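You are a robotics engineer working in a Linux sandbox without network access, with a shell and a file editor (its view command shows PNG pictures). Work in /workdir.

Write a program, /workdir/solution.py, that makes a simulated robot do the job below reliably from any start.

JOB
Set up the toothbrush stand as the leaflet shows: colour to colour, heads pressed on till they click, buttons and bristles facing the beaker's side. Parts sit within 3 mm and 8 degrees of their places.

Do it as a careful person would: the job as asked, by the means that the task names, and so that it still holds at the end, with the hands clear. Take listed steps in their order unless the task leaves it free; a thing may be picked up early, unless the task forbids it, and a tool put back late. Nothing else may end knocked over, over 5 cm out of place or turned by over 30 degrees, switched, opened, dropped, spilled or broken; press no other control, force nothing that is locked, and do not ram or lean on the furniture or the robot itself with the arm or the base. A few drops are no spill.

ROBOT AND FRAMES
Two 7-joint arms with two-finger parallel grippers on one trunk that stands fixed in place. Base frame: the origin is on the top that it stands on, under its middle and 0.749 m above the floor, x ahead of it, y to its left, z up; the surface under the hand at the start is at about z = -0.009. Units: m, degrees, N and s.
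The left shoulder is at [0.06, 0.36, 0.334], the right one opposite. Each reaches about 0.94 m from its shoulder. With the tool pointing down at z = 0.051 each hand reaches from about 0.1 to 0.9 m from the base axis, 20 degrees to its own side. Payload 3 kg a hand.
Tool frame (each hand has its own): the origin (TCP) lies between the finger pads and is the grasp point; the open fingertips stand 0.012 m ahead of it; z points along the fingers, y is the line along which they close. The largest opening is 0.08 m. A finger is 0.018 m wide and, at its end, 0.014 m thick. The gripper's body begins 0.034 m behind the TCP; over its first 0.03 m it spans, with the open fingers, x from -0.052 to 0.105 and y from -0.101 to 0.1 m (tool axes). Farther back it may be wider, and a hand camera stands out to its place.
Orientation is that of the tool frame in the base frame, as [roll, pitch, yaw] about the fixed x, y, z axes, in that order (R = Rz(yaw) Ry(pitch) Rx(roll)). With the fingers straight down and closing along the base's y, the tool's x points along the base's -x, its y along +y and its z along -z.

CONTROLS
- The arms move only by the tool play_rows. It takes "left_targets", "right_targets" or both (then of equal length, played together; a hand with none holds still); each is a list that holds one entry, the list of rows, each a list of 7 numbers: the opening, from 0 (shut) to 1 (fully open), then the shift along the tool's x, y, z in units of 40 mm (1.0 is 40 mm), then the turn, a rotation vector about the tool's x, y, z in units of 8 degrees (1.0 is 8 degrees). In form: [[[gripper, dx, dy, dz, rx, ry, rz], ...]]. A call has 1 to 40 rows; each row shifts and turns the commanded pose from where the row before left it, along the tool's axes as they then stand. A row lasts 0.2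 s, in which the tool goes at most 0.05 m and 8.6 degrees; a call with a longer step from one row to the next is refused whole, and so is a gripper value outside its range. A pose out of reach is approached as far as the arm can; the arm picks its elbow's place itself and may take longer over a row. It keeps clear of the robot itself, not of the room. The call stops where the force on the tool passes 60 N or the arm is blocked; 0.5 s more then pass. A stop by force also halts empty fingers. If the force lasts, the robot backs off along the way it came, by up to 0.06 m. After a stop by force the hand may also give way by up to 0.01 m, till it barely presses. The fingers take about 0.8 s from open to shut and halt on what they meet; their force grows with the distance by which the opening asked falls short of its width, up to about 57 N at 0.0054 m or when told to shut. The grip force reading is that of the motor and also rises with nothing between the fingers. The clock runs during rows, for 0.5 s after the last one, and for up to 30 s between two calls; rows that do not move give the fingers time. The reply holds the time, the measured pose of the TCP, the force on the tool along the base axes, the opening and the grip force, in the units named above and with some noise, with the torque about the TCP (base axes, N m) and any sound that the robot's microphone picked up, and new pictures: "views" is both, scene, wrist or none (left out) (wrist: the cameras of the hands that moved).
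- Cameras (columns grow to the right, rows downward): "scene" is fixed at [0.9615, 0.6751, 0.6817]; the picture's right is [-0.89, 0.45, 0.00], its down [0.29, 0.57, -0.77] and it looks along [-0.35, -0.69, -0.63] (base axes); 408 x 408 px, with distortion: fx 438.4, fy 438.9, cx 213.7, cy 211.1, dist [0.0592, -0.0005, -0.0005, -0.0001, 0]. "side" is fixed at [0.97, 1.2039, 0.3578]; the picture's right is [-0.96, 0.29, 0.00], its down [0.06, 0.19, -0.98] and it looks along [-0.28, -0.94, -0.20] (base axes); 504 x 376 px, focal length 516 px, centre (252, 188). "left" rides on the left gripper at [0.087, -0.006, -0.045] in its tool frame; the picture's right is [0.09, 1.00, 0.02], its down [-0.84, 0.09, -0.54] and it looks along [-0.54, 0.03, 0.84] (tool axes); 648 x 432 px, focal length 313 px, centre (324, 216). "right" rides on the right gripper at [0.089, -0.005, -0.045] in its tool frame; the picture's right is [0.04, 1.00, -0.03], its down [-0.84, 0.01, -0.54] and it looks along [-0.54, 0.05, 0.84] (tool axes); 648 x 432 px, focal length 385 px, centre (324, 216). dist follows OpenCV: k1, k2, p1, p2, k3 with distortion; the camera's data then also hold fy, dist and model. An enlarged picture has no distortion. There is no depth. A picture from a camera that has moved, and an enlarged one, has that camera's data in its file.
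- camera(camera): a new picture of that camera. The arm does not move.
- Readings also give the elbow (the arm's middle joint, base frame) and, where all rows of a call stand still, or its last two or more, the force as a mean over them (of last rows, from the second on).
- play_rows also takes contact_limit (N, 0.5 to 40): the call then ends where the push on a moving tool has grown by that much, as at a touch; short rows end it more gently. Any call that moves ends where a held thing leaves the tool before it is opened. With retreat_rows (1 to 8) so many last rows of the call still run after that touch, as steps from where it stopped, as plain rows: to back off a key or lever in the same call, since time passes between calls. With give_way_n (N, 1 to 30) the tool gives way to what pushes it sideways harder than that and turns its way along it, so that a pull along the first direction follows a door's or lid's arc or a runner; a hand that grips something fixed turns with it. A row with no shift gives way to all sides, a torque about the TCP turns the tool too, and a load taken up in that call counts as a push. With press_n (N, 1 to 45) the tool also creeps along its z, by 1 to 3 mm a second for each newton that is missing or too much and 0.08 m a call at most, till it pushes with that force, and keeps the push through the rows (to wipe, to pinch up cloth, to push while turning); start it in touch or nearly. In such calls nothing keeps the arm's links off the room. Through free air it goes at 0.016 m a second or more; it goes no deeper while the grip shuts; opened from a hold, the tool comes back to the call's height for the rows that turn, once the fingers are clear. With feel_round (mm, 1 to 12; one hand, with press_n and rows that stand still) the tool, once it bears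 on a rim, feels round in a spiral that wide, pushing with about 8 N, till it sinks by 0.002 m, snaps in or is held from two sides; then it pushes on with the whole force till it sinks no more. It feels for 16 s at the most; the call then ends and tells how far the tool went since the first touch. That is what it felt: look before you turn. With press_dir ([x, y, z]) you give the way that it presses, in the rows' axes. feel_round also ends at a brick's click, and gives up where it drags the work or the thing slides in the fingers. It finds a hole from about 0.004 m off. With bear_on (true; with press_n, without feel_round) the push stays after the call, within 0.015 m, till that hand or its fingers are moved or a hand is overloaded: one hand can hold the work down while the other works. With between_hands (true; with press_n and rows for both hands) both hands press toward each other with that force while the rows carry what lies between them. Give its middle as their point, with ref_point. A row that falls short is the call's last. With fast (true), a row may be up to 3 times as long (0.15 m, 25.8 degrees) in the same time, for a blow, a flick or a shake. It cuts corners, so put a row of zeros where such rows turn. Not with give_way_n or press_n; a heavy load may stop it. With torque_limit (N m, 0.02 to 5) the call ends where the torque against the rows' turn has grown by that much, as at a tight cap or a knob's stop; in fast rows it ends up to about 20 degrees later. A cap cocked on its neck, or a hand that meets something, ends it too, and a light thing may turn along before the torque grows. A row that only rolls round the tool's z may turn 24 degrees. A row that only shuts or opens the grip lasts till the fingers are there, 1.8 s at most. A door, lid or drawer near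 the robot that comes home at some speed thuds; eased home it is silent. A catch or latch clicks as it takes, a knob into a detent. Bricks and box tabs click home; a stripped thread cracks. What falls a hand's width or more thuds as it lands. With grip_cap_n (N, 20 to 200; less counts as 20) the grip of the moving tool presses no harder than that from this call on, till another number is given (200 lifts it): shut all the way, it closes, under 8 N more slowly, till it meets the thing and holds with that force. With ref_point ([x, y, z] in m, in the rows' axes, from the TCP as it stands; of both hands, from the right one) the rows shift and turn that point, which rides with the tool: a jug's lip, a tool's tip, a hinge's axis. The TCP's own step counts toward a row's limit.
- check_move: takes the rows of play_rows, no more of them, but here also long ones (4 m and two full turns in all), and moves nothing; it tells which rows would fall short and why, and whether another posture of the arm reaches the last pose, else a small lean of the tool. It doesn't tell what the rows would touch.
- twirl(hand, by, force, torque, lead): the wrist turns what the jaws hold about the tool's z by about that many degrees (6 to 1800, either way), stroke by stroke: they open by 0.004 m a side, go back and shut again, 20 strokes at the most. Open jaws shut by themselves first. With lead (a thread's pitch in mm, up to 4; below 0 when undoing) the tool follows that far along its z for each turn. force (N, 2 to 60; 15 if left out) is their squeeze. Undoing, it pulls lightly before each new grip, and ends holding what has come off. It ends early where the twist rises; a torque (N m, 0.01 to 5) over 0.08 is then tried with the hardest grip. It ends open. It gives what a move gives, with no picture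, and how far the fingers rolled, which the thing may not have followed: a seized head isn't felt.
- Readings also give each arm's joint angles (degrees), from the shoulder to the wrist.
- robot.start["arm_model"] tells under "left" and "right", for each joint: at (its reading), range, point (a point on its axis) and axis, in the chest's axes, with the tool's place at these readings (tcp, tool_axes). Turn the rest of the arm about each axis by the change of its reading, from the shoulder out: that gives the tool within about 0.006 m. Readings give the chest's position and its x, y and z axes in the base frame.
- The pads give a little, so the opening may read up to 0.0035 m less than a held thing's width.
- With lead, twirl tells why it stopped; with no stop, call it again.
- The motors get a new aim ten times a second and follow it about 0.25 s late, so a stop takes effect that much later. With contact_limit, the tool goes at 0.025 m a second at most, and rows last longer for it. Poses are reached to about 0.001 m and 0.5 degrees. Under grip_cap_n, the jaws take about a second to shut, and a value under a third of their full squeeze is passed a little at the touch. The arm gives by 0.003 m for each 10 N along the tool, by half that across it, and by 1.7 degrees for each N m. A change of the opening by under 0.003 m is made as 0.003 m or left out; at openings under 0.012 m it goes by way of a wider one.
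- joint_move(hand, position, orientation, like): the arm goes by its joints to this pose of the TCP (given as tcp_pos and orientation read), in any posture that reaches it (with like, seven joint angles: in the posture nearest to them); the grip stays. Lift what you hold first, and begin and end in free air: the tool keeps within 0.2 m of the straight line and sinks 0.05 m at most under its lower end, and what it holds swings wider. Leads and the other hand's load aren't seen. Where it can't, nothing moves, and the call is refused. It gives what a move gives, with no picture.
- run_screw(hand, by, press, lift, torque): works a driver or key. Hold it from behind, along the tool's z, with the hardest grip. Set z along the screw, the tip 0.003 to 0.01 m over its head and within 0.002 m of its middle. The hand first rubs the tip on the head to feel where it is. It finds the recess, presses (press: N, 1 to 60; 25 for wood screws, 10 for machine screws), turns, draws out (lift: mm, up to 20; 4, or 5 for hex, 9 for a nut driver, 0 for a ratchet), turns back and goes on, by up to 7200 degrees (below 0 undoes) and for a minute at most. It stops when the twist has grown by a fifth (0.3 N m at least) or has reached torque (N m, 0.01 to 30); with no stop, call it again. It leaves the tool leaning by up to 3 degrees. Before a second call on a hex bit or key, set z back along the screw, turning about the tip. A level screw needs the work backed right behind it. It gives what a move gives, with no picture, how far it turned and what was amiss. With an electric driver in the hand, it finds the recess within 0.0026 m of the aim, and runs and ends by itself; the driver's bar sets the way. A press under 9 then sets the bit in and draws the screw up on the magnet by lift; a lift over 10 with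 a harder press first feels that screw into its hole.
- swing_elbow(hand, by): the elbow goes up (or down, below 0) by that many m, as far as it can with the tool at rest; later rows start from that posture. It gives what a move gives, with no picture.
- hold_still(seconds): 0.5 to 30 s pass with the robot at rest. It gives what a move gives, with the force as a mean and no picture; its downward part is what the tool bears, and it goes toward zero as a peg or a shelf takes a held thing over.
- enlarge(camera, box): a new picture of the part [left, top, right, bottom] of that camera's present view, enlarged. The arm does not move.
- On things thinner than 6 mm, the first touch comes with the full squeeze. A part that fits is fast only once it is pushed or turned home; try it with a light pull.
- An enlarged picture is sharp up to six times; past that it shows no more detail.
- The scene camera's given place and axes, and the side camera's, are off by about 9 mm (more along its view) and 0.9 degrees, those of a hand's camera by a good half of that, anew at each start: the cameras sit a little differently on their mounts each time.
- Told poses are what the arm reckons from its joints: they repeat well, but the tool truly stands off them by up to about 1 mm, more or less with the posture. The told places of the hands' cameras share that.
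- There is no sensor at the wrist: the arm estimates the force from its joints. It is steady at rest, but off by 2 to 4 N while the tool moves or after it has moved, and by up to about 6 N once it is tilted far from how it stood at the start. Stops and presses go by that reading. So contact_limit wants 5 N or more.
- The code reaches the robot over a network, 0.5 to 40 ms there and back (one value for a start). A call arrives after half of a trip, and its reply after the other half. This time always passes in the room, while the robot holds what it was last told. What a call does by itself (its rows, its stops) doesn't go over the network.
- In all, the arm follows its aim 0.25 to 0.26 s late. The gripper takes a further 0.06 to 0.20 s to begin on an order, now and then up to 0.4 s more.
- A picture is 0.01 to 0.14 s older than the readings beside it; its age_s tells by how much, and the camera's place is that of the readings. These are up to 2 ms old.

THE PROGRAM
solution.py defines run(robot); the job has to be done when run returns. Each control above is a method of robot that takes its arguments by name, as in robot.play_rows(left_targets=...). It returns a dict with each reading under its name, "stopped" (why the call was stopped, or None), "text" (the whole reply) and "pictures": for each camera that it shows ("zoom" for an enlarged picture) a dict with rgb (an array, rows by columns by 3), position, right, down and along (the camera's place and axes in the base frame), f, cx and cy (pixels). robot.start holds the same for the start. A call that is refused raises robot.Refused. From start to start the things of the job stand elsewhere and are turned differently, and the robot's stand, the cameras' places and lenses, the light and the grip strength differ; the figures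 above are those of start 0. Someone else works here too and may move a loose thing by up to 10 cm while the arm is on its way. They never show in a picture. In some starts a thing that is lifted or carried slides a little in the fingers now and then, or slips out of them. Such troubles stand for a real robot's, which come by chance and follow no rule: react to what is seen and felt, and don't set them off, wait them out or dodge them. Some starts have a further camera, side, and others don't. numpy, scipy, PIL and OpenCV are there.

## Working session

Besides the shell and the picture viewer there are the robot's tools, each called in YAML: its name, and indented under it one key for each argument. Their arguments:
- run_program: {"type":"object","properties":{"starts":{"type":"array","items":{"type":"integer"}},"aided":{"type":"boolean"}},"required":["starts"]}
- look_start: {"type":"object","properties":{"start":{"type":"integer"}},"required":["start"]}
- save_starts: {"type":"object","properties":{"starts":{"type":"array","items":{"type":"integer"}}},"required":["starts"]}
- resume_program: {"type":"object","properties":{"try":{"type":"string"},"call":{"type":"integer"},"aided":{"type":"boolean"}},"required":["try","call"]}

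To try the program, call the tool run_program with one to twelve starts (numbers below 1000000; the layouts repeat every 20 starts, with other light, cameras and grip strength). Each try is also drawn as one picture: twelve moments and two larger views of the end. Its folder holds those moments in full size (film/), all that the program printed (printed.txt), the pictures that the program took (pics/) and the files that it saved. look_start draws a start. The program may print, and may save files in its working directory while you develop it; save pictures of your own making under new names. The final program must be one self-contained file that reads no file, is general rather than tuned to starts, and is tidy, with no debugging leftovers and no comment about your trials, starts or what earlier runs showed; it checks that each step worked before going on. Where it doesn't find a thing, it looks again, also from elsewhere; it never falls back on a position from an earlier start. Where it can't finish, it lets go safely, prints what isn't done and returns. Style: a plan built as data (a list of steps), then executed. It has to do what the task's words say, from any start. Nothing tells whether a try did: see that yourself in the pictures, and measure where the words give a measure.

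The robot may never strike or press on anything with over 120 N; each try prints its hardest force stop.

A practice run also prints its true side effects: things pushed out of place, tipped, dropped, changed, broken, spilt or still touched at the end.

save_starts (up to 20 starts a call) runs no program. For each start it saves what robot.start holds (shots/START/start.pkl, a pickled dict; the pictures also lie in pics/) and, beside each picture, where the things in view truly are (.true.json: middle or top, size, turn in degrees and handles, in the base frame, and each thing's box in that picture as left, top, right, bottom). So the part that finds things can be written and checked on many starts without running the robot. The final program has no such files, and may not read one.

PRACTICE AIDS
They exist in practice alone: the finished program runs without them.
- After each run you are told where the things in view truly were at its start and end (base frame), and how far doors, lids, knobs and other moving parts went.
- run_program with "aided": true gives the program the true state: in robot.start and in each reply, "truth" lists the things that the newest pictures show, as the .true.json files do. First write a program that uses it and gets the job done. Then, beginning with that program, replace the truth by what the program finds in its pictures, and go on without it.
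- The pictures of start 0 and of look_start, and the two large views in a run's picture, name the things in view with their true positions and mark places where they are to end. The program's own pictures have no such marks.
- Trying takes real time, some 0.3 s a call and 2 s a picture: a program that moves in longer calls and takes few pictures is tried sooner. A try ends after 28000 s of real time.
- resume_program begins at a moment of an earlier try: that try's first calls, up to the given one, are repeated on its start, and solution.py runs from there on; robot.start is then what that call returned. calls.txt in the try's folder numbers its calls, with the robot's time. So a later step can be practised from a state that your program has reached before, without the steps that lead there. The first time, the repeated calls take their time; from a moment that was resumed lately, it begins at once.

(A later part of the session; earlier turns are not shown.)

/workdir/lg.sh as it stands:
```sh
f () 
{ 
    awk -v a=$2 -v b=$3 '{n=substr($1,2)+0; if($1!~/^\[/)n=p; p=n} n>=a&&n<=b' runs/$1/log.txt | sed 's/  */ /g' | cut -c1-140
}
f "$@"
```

run_program:
  starts: [317,301,304,309,314,318]
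  aided: true

```text
start 317: the program ran to its end; ended at 798 s after 551 calls; force stops 0; side effects: none; picture: runs/054_start317/film.png
truly, at the start (base frame, m): toothbrush stand middle [0.491, 0.053, 0.004], turned 78.0 degrees; toothbrush handle middle [0.522, -0.166, 0.064], turned -34.0 degrees; marker ring middle [0.421, 0.32, -0.002], turned 118.0 degrees; toothbrush handle middle [0.49, -0.31, 0.064], turned 98.0 degrees; marker ring middle [0.616, 0.426, -0.002], turned -57.0 degrees; toothbrush handle middle [0.443, -0.278, 0.064], turned -126.0 degrees; marker ring middle [0.429, 0.396, -0.002], turned 139.0 degrees; toothbrush handle middle [0.449, -0.193, 0.064], turned -119.0 degrees; marker ring middle [0.601, 0.496, -0.005], turned 65.0 degrees; rinsing beaker middle [0.587, -0.282, 0.03], turned -61.0 degrees; travel toothpaste middle [0.467, 0.316, 0.053], turned -52.0 degrees; brush head middle [0.514, 0.272, 0.027], turned 103.0 degrees; brush head middle [0.528, 0.34, 0.027], turned 114.0 degrees; brush head middle [0.53, 0.374, 0.027], turned 40.0 degrees; brush head middle [0.528, 0.45, 0.027], turned 98.0 degrees; handle tray middle [0.515, -0.239, -0.004], turned 88.0 degrees
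truly, at the end (base frame, m): toothbrush stand middle [0.491, 0.053, 0.004], turned 78.0 degrees; toothbrush handle middle [0.437, -0.02, 0.068], turned 78.0 degrees; marker ring middle [0.437, -0.02, 0.115], turned 75.0 degrees; toothbrush handle middle [0.448, 0.035, 0.068], turned 79.0 degrees; marker ring middle [0.448, 0.035, 0.115], turned -108.0 degrees; toothbrush handle middle [0.459, 0.088, 0.068], turned 79.0 degrees; marker ring middle [0.459, 0.089, 0.115], turned 102.0 degrees; toothbrush handle middle [0.47, 0.142, 0.068], turned 78.0 degrees; marker ring middle [0.47, 0.142, 0.115], turned 18.0 degrees; rinsing beaker middle [0.507, -0.006, 0.041], turned -25.0 degrees; travel toothpaste middle [0.53, 0.102, 0.061], turned -103.0 degrees; brush head middle [0.438, -0.02, 0.153], turned 78.0 degrees; brush head middle [0.471, 0.142, 0.153], turned 78.0 degrees; brush head middle [0.45, 0.034, 0.152], turned 78.0 degrees; brush head middle [0.461, 0.088, 0.153], turned 78.0 degrees; hand towel middle [0.291, -0.827, 0.399], its own corners [[0.29, -0.66, 0.256], [0.278, -0.985, 0.256], [0.295, -0.995, 0.258], [0.3, -0.673, 0.258]], 9% lying open
Setback (2x): dropped.
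Setback (1x): the head (yellow) is not found.
The toothbrush stand is set up.

start 301: the program ran to its end; ended at 915 s after 608 calls; force stops 0; side effects: none; picture: runs/054_start301/film.png
truly, at the start (base frame, m): toothbrush stand middle [0.518, -0.068, 0.009], turned 87.0 degrees; toothbrush handle middle [0.498, -0.315, 0.074], turned -157.0 degrees; marker ring middle [0.704, 0.097, -0.001], turned -83.0 degrees; toothbrush handle middle [0.549, -0.43, 0.074], turned 137.0 degrees; marker ring middle [0.563, 0.159, 0.003], turned 21.0 degrees; toothbrush handle middle [0.465, -0.453, 0.074], turned -15.0 degrees; marker ring middle [0.468, 0.281, 0.003], turned -127.0 degrees; toothbrush handle middle [0.451, -0.31, 0.074], turned 161.0 degrees; marker ring middle [0.592, 0.197, 0.003], turned -165.0 degrees; rinsing beaker middle [0.617, -0.322, 0.037], turned 80.0 degrees; travel toothpaste middle [0.436, 0.156, 0.062], turned -34.0 degrees; brush head middle [0.505, 0.089, 0.034], turned 31.0 degrees; brush head middle [0.514, 0.163, 0.034], turned 119.0 degrees; brush head middle [0.544, 0.193, 0.034], turned 50.0 degrees; brush head middle [0.51, 0.268, 0.034], turned 109.0 degrees; brush head tray middle [0.528, 0.184, 0.002], turned 87.0 degrees
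truly, at the end (base frame, m): toothbrush stand middle [0.518, -0.068, 0.009], turned 87.0 degrees; toothbrush handle middle [0.473, -0.157, 0.078], turned 87.0 degrees; marker ring middle [0.473, -0.157, 0.129], turned -113.0 degrees; toothbrush handle middle [0.476, -0.097, 0.078], turned 87.0 degrees; marker ring middle [0.475, -0.097, 0.129], turned 31.0 degrees; toothbrush handle middle [0.478, -0.037, 0.078], turned 87.0 degrees; marker ring middle [0.478, -0.036, 0.129], turned 139.0 degrees; toothbrush handle middle [0.482, 0.022, 0.078], turned 87.0 degrees; marker ring middle [0.482, 0.022, 0.129], turned 173.0 degrees; rinsing beaker middle [0.546, -0.129, 0.05], turned 139.0 degrees; travel toothpaste middle [0.552, -0.011, 0.071], turned -93.0 degrees; brush head middle [0.48, -0.037, 0.169], turned 87.0 degrees; brush head middle [0.378, -0.024, 0.002], turned -13.0 degrees; brush head middle [0.474, -0.157, 0.169], turned 87.0 degrees; brush head middle [0.477, -0.097, 0.169], turned 87.0 degrees
Setback (2x): dropped.
Setback (1x): the head (purple) is not where it was.
Setback (12x): there is no way to take the head (yellow).
Not done: fit head yellow

start 304: the program ran to its end; ended at 658 s after 444 calls; force stops 0; side effects: none; picture: runs/054_start304/film.png
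truly, at the start (base frame, m): toothbrush stand middle [0.41, -0.018, 0.012], turned 91.0 degrees; toothbrush handle middle [0.367, -0.261, 0.078], turned -98.0 degrees; marker ring middle [0.611, 0.388, 0.002], turned 124.0 degrees; toothbrush handle middle [0.443, -0.241, 0.078], turned -74.0 degrees; marker ring middle [0.622, 0.29, 0.002], turned 7.0 degrees; toothbrush handle middle [0.435, -0.38, 0.078], turned -155.0 degrees; marker ring middle [0.382, 0.21, 0.006], turned -136.0 degrees; toothbrush handle middle [0.377, -0.354, 0.078], turned -46.0 degrees; marker ring middle [0.411, 0.294, 0.006], turned -122.0 degrees; rinsing beaker middle [0.488, -0.317, 0.041], turned -140.0 degrees; travel toothpaste middle [0.387, 0.392, 0.062], turned -78.0 degrees; brush head middle [0.466, 0.182, 0.038], turned 94.0 degrees; brush head middle [0.481, 0.229, 0.038], turned 139.0 degrees; brush head middle [0.471, 0.281, 0.038], turned 70.0 degrees; brush head middle [0.475, 0.335, 0.038], turned 163.0 degrees; handle tray middle [0.447, -0.302, 0.003], turned 95.0 degrees
truly, at the end (base frame, m): toothbrush stand middle [0.411, -0.018, 0.012], turned 91.0 degrees; toothbrush handle middle [0.37, -0.109, 0.083], turned 91.0 degrees; marker ring middle [0.37, -0.109, 0.134], turned 174.0 degrees; toothbrush handle middle [0.37, -0.048, 0.083], turned 90.0 degrees; marker ring middle [0.37, -0.048, 0.134], turned -40.0 degrees; toothbrush handle middle [0.369, 0.012, 0.083], turned 91.0 degrees; marker ring middle [0.369, 0.012, 0.134], turned -167.0 degrees; toothbrush handle middle [0.367, 0.073, 0.083], turned 90.0 degrees; marker ring middle [0.368, 0.073, 0.134], turned -154.0 degrees; rinsing beaker middle [0.443, -0.077, 0.053], turned -109.0 degrees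; travel toothpaste middle [0.441, 0.044, 0.075], turned -88.0 degrees; brush head middle [0.372, -0.109, 0.175], turned 91.0 degrees; brush head middle [0.372, -0.048, 0.175], turned 91.0 degrees; brush head middle [0.371, 0.012, 0.175], turned 92.0 degrees; brush head middle [0.369, 0.073, 0.175], turned 91.0 degrees
truly, parts that move: pink gift box right inner wall turns from 90 (shut) to 0 (open) degrees: 0 at the start, 0 to 0 on the way, 0 at the end
Setback (2x): dropped.
The toothbrush stand is set up.

start 309: the program ran to its end; ended at 991 s after 667 calls; force stops 0; side effects: brush paste on the floor; picture: runs/054_start309/film.png
truly, at the start (base frame, m): toothbrush stand middle [0.532, 0.09, 0.012], turned 101.0 degrees; toothbrush handle middle [0.59, -0.158, 0.073], turned 48.0 degrees; marker ring middle [0.549, 0.316, 0.007], turned 159.0 degrees; toothbrush handle middle [0.497, -0.282, 0.073], turned -105.0 degrees; marker ring middle [0.58, 0.292, 0.007], turned -28.0 degrees; toothbrush handle middle [0.574, -0.291, 0.073], turned -80.0 degrees; marker ring middle [0.379, 0.346, 0.007], turned -141.0 degrees; toothbrush handle middle [0.53, -0.188, 0.073], turned 99.0 degrees; marker ring middle [0.505, 0.497, 0.003], turned -29.0 degrees; rinsing beaker middle [0.662, -0.244, 0.038], turned 60.0 degrees; travel toothpaste middle [0.592, 0.507, 0.058], turned 138.0 degrees; brush head middle [0.506, 0.283, 0.036], turned 134.0 degrees; brush head middle [0.492, 0.316, 0.036], turned 132.0 degrees; brush head middle [0.465, 0.363, 0.036], turned 130.0 degrees; brush head middle [0.438, 0.406, 0.036], turned 71.0 degrees; brush head tray middle [0.497, 0.347, 0.006], turned 115.0 degrees
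truly, at the end (base frame, m): toothbrush stand middle [0.532, 0.09, 0.012], turned 101.0 degrees; toothbrush handle middle [0.51, 0.002, 0.077], turned 101.0 degrees; marker ring middle [0.511, 0.002, 0.123], turned 127.0 degrees; toothbrush handle middle [0.499, 0.056, 0.077], turned 101.0 degrees; marker ring middle [0.499, 0.056, 0.123], turned -77.0 degrees; toothbrush handle middle [0.489, 0.11, 0.077], turned 102.0 degrees; marker ring middle [0.489, 0.109, 0.123], turned -160.0 degrees; toothbrush handle middle [0.478, 0.164, 0.077], turned 102.0 degrees; marker ring middle [0.478, 0.164, 0.123], turned -79.0 degrees; rinsing beaker middle [0.571, 0.041, 0.05], turned 86.0 degrees; travel toothpaste middle [0.937, 0.53, -0.732], turned -114.0 degrees; brush head middle [0.49, 0.11, 0.161], turned 101.0 degrees; brush head middle [0.501, 0.056, 0.161], turned 101.0 degrees; brush head middle [0.512, 0.002, 0.161], turned 102.0 degrees; brush head middle [0.479, 0.164, 0.161], turned 101.0 degrees; hand towel middle [0.429, -0.821, 0.407], its own corners [[0.413, -0.653, 0.263], [0.434, -0.976, 0.261], [0.452, -0.988, 0.27], [0.421, -0.67, 0.268]], 9% lying open
Setback (2x): dropped.
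Setback (1x): the right arm stopped in row 25 (right hand): the arm was blocked; the commanded pose is now the measured one.
Setback (1x): a hand is not free.
Setback (3x): the tube is not found.
Not done: fit tube

start 314: the program ran to its end; ended at 667 s after 453 calls; force stops 0; side effects: none; picture: runs/054_start314/film.png
truly, at the start (base frame, m): toothbrush stand middle [0.479, -0.005, 0.006], turned 91.0 degrees; toothbrush handle middle [0.488, -0.236, 0.073], turned -167.0 degrees; marker ring middle [0.667, 0.32, -0.004], turned 115.0 degrees; toothbrush handle middle [0.547, -0.323, 0.073], turned -142.0 degrees; marker ring middle [0.444, 0.198, 0.0], turned -147.0 degrees; toothbrush handle middle [0.556, -0.224, 0.073], turned 154.0 degrees; marker ring middle [0.672, 0.2, -0.004], turned -53.0 degrees; toothbrush handle middle [0.475, -0.369, 0.073], turned 176.0 degrees; marker ring middle [0.559, 0.407, -0.004], turned 35.0 degrees; rinsing beaker middle [0.616, -0.325, 0.035], turned 36.0 degrees; travel toothpaste middle [0.449, 0.387, 0.057], turned -74.0 degrees; brush head middle [0.49, 0.201, 0.032], turned 148.0 degrees; brush head middle [0.511, 0.246, 0.032], turned 97.0 degrees; brush head middle [0.486, 0.274, 0.032], turned 87.0 degrees; brush head middle [0.494, 0.335, 0.032], turned 94.0 degrees; handle tray middle [0.562, -0.289, -0.002], turned 99.0 degrees
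truly, at the end (base frame, m): toothbrush stand middle [0.481, -0.005, 0.006], turned 92.0 degrees; toothbrush handle middle [0.441, -0.097, 0.077], turned 90.0 degrees; marker ring middle [0.441, -0.097, 0.129], turned 73.0 degrees; toothbrush handle middle [0.441, -0.037, 0.077], turned 92.0 degrees; marker ring middle [0.441, -0.036, 0.129], turned 178.0 degrees; toothbrush handle middle [0.438, 0.024, 0.077], turned 90.0 degrees; marker ring middle [0.439, 0.024, 0.129], turned -71.0 degrees; toothbrush handle middle [0.435, 0.086, 0.077], turned 92.0 degrees; marker ring middle [0.435, 0.086, 0.129], turned -10.0 degrees; rinsing beaker middle [0.514, -0.065, 0.048], turned 66.0 degrees; travel toothpaste middle [0.511, 0.057, 0.069], turned -88.0 degrees; brush head middle [0.442, -0.097, 0.17], turned 92.0 degrees; brush head middle [0.44, 0.024, 0.17], turned 92.0 degrees; brush head middle [0.442, -0.037, 0.17], turned 92.0 degrees; brush head middle [0.437, 0.086, 0.17], turned 92.0 degrees
Setback (2x): dropped.
The toothbrush stand is set up.

start 318: the program ran to its end; ended at 734 s after 512 calls; force stops 0; side effects: none; picture: runs/054_start318/film.png
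truly, at the start (base frame, m): toothbrush stand middle [0.521, 0.044, 0.004], turned 62.0 degrees; toothbrush handle middle [0.513, -0.224, 0.066], turned 101.0 degrees; marker ring middle [0.35, 0.267, -0.001], turned -133.0 degrees; toothbrush handle middle [0.47, -0.314, 0.066], turned -26.0 degrees; marker ring middle [0.541, 0.222, -0.001], turned -41.0 degrees; toothbrush handle middle [0.438, -0.239, 0.066], turned -99.0 degrees; marker ring middle [0.447, 0.458, -0.005], turned 101.0 degrees; toothbrush handle middle [0.526, -0.299, 0.066], turned -159.0 degrees; marker ring middle [0.405, 0.273, -0.001], turned -167.0 degrees; rinsing beaker middle [0.613, -0.261, 0.031], turned 171.0 degrees; travel toothpaste middle [0.58, 0.454, 0.051], turned -26.0 degrees; brush head middle [0.459, 0.215, 0.029], turned 73.0 degrees; brush head middle [0.457, 0.258, 0.029], turned 117.0 degrees; brush head middle [0.447, 0.328, 0.029], turned 68.0 degrees; brush head middle [0.455, 0.382, 0.029], turned 98.0 degrees; handle tray middle [0.529, -0.264, -0.004], turned 94.0 degrees
truly, at the end (base frame, m): toothbrush stand middle [0.521, 0.044, 0.004], turned 62.0 degrees; toothbrush handle middle [0.447, -0.013, 0.07], turned 63.0 degrees; marker ring middle [0.446, -0.013, 0.119], turned -172.0 degrees; toothbrush handle middle [0.473, 0.036, 0.07], turned 62.0 degrees; marker ring middle [0.473, 0.037, 0.119], turned -72.0 degrees; toothbrush handle middle [0.499, 0.087, 0.07], turned 63.0 degrees; marker ring middle [0.499, 0.087, 0.119], turned 57.0 degrees; toothbrush handle middle [0.526, 0.138, 0.07], turned 60.0 degrees; marker ring middle [0.526, 0.138, 0.119], turned 178.0 degrees; rinsing beaker middle [0.521, -0.02, 0.043], turned -141.0 degrees;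 travel toothpaste middle [0.574, 0.081, 0.063], turned 64.0 degrees; brush head middle [0.474, 0.036, 0.158], turned 62.0 degrees; brush head middle [0.448, -0.014, 0.158], turned 62.0 degrees; brush head middle [0.5, 0.087, 0.158], turned 62.0 degrees; brush head middle [0.527, 0.137, 0.158], turned 62.0 degrees; hand towel middle [0.374, -0.867, 0.399], its own corners [[0.353, -0.7, 0.256], [0.381, -1.025, 0.257], [0.4, -1.033, 0.258], [0.364, -0.713, 0.258]], 9% lying open
Setback (2x): dropped.
The toothbrush stand is set up.
```

```bash
cd /workdir && for r in runs/054_*; do echo == $r; grep -E "SETBACK|JUDGE|TRUTH moved|setting aside|heard [^s]" $r/log.txt | sed 's/  */ /g' | cut -c1-130 | head -24; done
```

```text
== runs/054_start301
[98 p31] SETBACK forced drop handle (teal) [ 498.6 -314. 189.4]
[99 p31] heard thud
[100 p31] SETBACK dropped
[332 p69] heard thud
[334 p70] SETBACK the head (purple) is not where it was
[368 p79] SETBACK there is no way to take the head (yellow)
[381 p84] SETBACK there is no way to take the head (yellow)
[394 p89] SETBACK there is no way to take the head (yellow)
[407 p94] SETBACK there is no way to take the head (yellow)
[420 p99] SETBACK there is no way to take the head (yellow)
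[433 p104] SETBACK there is no way to take the head (yellow)
[446 p109] SETBACK there is no way to take the head (yellow)
[459 p114] SETBACK there is no way to take the head (yellow)
[472 p119] SETBACK there is no way to take the head (yellow)
[485 p124] SETBACK there is no way to take the head (yellow)
[498 p129] SETBACK there is no way to take the head (yellow)
[511 p134] SETBACK there is no way to take the head (yellow)
[562 p140] SETBACK forced drop tube [449.8 135.2 189.3]
[563 p140] heard thud
[564 p140] SETBACK dropped
[568 p141] TRUTH moved travel toothpaste [0.436, 0.156, 0.062] -34.0 -> [0.444, 0.142, 0.062] -39.0 0
[605 p150] JUDGE [59.9 0. ] ['head (yellow) [ -3.4 -59.8 -0.6] y0 t0']
== runs/054_start304
[176 p45] SETBACK forced drop ring (teal) [609.6 388.1 187.3]
[177 p45] heard thud
[178 p45] SETBACK dropped
[395 p80] SETBACK forced drop tube [401. 297.5 107.6]
[396 p80] heard thud
[397 p80] SETBACK dropped
[402 p81] TRUTH moved travel toothpaste [0.387, 0.392, 0.062] -78.0 -> [0.346, 0.417, 0.008] -155.0 97
[441 p90] JUDGE [1.7 1. ] []
== runs/054_start309
[133 p37] SETBACK forced drop handle (purple) [ 570.9 -273.7 172.9]
[134 p37] heard thud
[135 p37] SETBACK dropped
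[139 p38] TRUTH moved toothbrush handle [0.574, -0.291, 0.073] -80.0 -> [0.566, -0.367, 0.017] 26.0 101
[151 p42] setting aside handle (purple)
[162 p43] SETBACK the right arm stopped in row 25 (right hand): the arm was blocked; the commanded pose is now the measured one
[166 p43] SETBACK a hand is not free
[253 p59] setting aside head (teal)
[312 p68] setting aside head (orange)
[490 p93] SETBACK forced drop tube [592. 505.4 164. ]
[491 p93] heard thud, thud
[492 p93] heard thud
[492 p93] SETBACK dropped
[496 p94] TRUTH moved travel toothpaste [0.592, 0.507, 0.058] 138.0 -> [0.937, 0.53, -0.732] -114.0 97
[546 p112] SETBACK the tube is not found
[599 p129] SETBACK the tube is not found
[654 p148] SETBACK the tube is not found
[664 p150] JUDGE [968.3 83. ] ['tube [ 387.5 380.3 -801.8] y35 t97']
== runs/054_start314
[131 p37] SETBACK forced drop handle (purple) [ 556.1 -223.4 186.1]
[132 p37] heard thud
[133 p37] SETBACK dropped
[343 p71] SETBACK forced drop head (yellow) [493.3 335.4 146.5]
[344 p71] heard thud
[345 p71] SETBACK dropped
[349 p72] TRUTH moved brush head [0.494, 0.335, 0.032] 94.0 -> [0.497, 0.34, 0.032] 73.0 0
[450 p89] JUDGE [2. 2.] []
== runs/054_start317
[178 p45] SETBACK forced drop ring (purple) [433.8 361.4 183.5]
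[179 p45] heard thud
[180 p45] SETBACK dropped
[185 p46] TRUTH moved marker ring [0.429, 0.396, -0.002] 139.0 -> [0.434, 0.347, -0.002] 129.0 0
[202 p50] setting aside tube
[340 p72] SETBACK forced drop head (orange) [526.5 338.4 143.7]
[342 p72] SETBACK dropped
[448 p99] SETBACK the head (yellow) is not found
[548 p117] JUDGE [1.5 1. ] []
== runs/054_start318
[98 p31] SETBACK forced drop handle (teal) [ 493.8 -162.3 44.4]
[100 p31] SETBACK dropped
[105 p32] TRUTH moved toothbrush handle [0.513, -0.224, 0.066] 101.0 -> [0.496, -0.262, 0.007] 169.0 90
[130 p36] setting aside handle (yellow)
[199 p48] setting aside handle (teal)
[468 p89] SETBACK forced drop tube [579.7 456.2 181. ]
[469 p89] heard thud
[470 p89] SETBACK dropped
[509 p98] JUDGE [1.5 2. ] []
```

```bash
cd /workdir && ls && wc -l src/* && bash lg.sh 054_start301 300 372
```

```text
build.sh
dev
last.sh
lay.py
lg.sh
mont.py
pics
rl.sh
runs
shots
sm.sh
solution.py
src
start0
v
vl.py
    97 src/00_head.py
   200 src/10_shapes.py
    14 src/15_body.py
   206 src/20_vision.py
   115 src/30_search.py
   390 src/35_scene.py
   192 src/40_hand.py
   258 src/50_plan.py
   623 src/60_job.py
  2095 total
[301 p66] in hand 0.94 [ 0.4 0.1 -0.5] [ 0.2 0.7 -0. ] w 6.7
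[301 p66] handle 0.88 [ 0.1 -0.6 0.6]
[303 p66] lowered [ 1.1 -1. 13.2] [ 0.1 -0.6 0. ]
[305 p66] heard snap
[305 p66] pressed 32.5 True [ 3.6 -2.3 1.1]
[309 p67] look head (orange) 0.87 0.98 [-1.4 1.3 1.7] [-1.3 -0.6 0.1]
[309 p67] sits head (orange) [-0.4 0.9 1.7] 0.2 0.2 1.4
[309 p67] STEP fit head purple 0 454.2 288.3
[311 p67] sits head (purple) [ 24.5 201. -135.2] 31.9 31.9 0.0
[315 p68] look head (purple) 0.90 0.75 [-0.3 0. 0.7] [0. 0.1 0.4]
[316 p68] pick head (purple) left 1.3 [515.5 164. 49.5] lean 0 turn -0 open 20.9
[319 p68] gripped 6.7 of 8.0 0.0 
[323 p69] in hand 0.69 [-0.4 -0.4 3.4] [-0.5 3.9 0. ] w 6.7
[323 p69] handle 0.81 [-0.7 0.7 -0. ]
[325 p69] lowered [ 0.9 -0.6 17. ] [ 0.6 -1.3 -0.1]
[330 p69] pressed 52.3 False [ 5.2 -4.2 16.8]
[332 p69] heard thud
[334 p70] look head (purple) 0.29 0.35 [-2. 3.5 -1.2] [ 0.3 0. -35.7]
 TRUTH off by 174: brush head [0.378, -0.024, 0.002] -13.0 90
[334 p70] SETBACK the head (purple) is not where it was
[334 p70] STEP fit head purple 1 489.4 288.3
[335 p70] sits head (purple) [ 19.5 130. -131.5] -55.9 55.9 0.0
[339 p71] look head (purple) 0.88 0.78 [ 0.7 -1.6 -3. ] [-0.2 -0.3 -0.2]
[340 p71] pick head (purple) left 2.3 [504.4 90.2 49.5] lean 0 turn 165 open 24.8
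[343 p71] gripped 6.5 of 7.7 0.0 
[347 p72] in hand 0.85 [ 0. -0.2 0.3] [ 0.4 0.1 -0. ] w 6.5
[347 p72] handle 0.88 [ 0.5 -0.8 -0.2]
[349 p72] lowered [0.3 0.4 5.1] [-1.2 -0.9 -1. ]
[350 p72] heard snap
[350 p72] pressed 20.1 True [ 1.9 -1.3 -0.4]
[354 p73] look head (purple) 0.80 0.40 [-0.2 0.6 -0.1] [ 0.3 -0.1 0.4]
[354 p73] sits head (purple) [ 0.3 0.9 -0.1] 0.3 0.5 0.3
[354 p73] STEP fit head yellow 0 519.2 288.3
[366 p77] tray 0.96 [528. 185.3 4.7]
[366 p77] follow stand 0.95 [ 0.4 -0.1 -0. ] [-0. 0. 0.1]
[366 p77] head (yellow) 0.72 0.35 [480.6 -11.9 -6.1] 1.0
[367 p78] head (yellow) 0.72 0.18 [388.9 3.7 -3.1] 1.0
[367 p78] head (yellow) 0.71 -0.02 [392.7 25.3 -4.2] 1.0
[367 p78] head (yellow) 0.70 0.12 [382.7 45.9 -0.4] 1.0
[367 p78] head (yellow) 0.70 0.22 [464.9 52. 1.5] 1.0
[367 p78] head (yellow) 0.77 0.75 [392.2 11.7 4.2] 0.03
[368 p79] closer 0.70 [391.8 11.7 5.6] 0.0
[368 p79] sits head (yellow) [ -90. -14.2 -126.5] 164.3 164.3 89.8
[368 p79] SETBACK there is no way to take the head (yellow)
[368 p79] STEP fit head yellow 1 539.0 288.3
```

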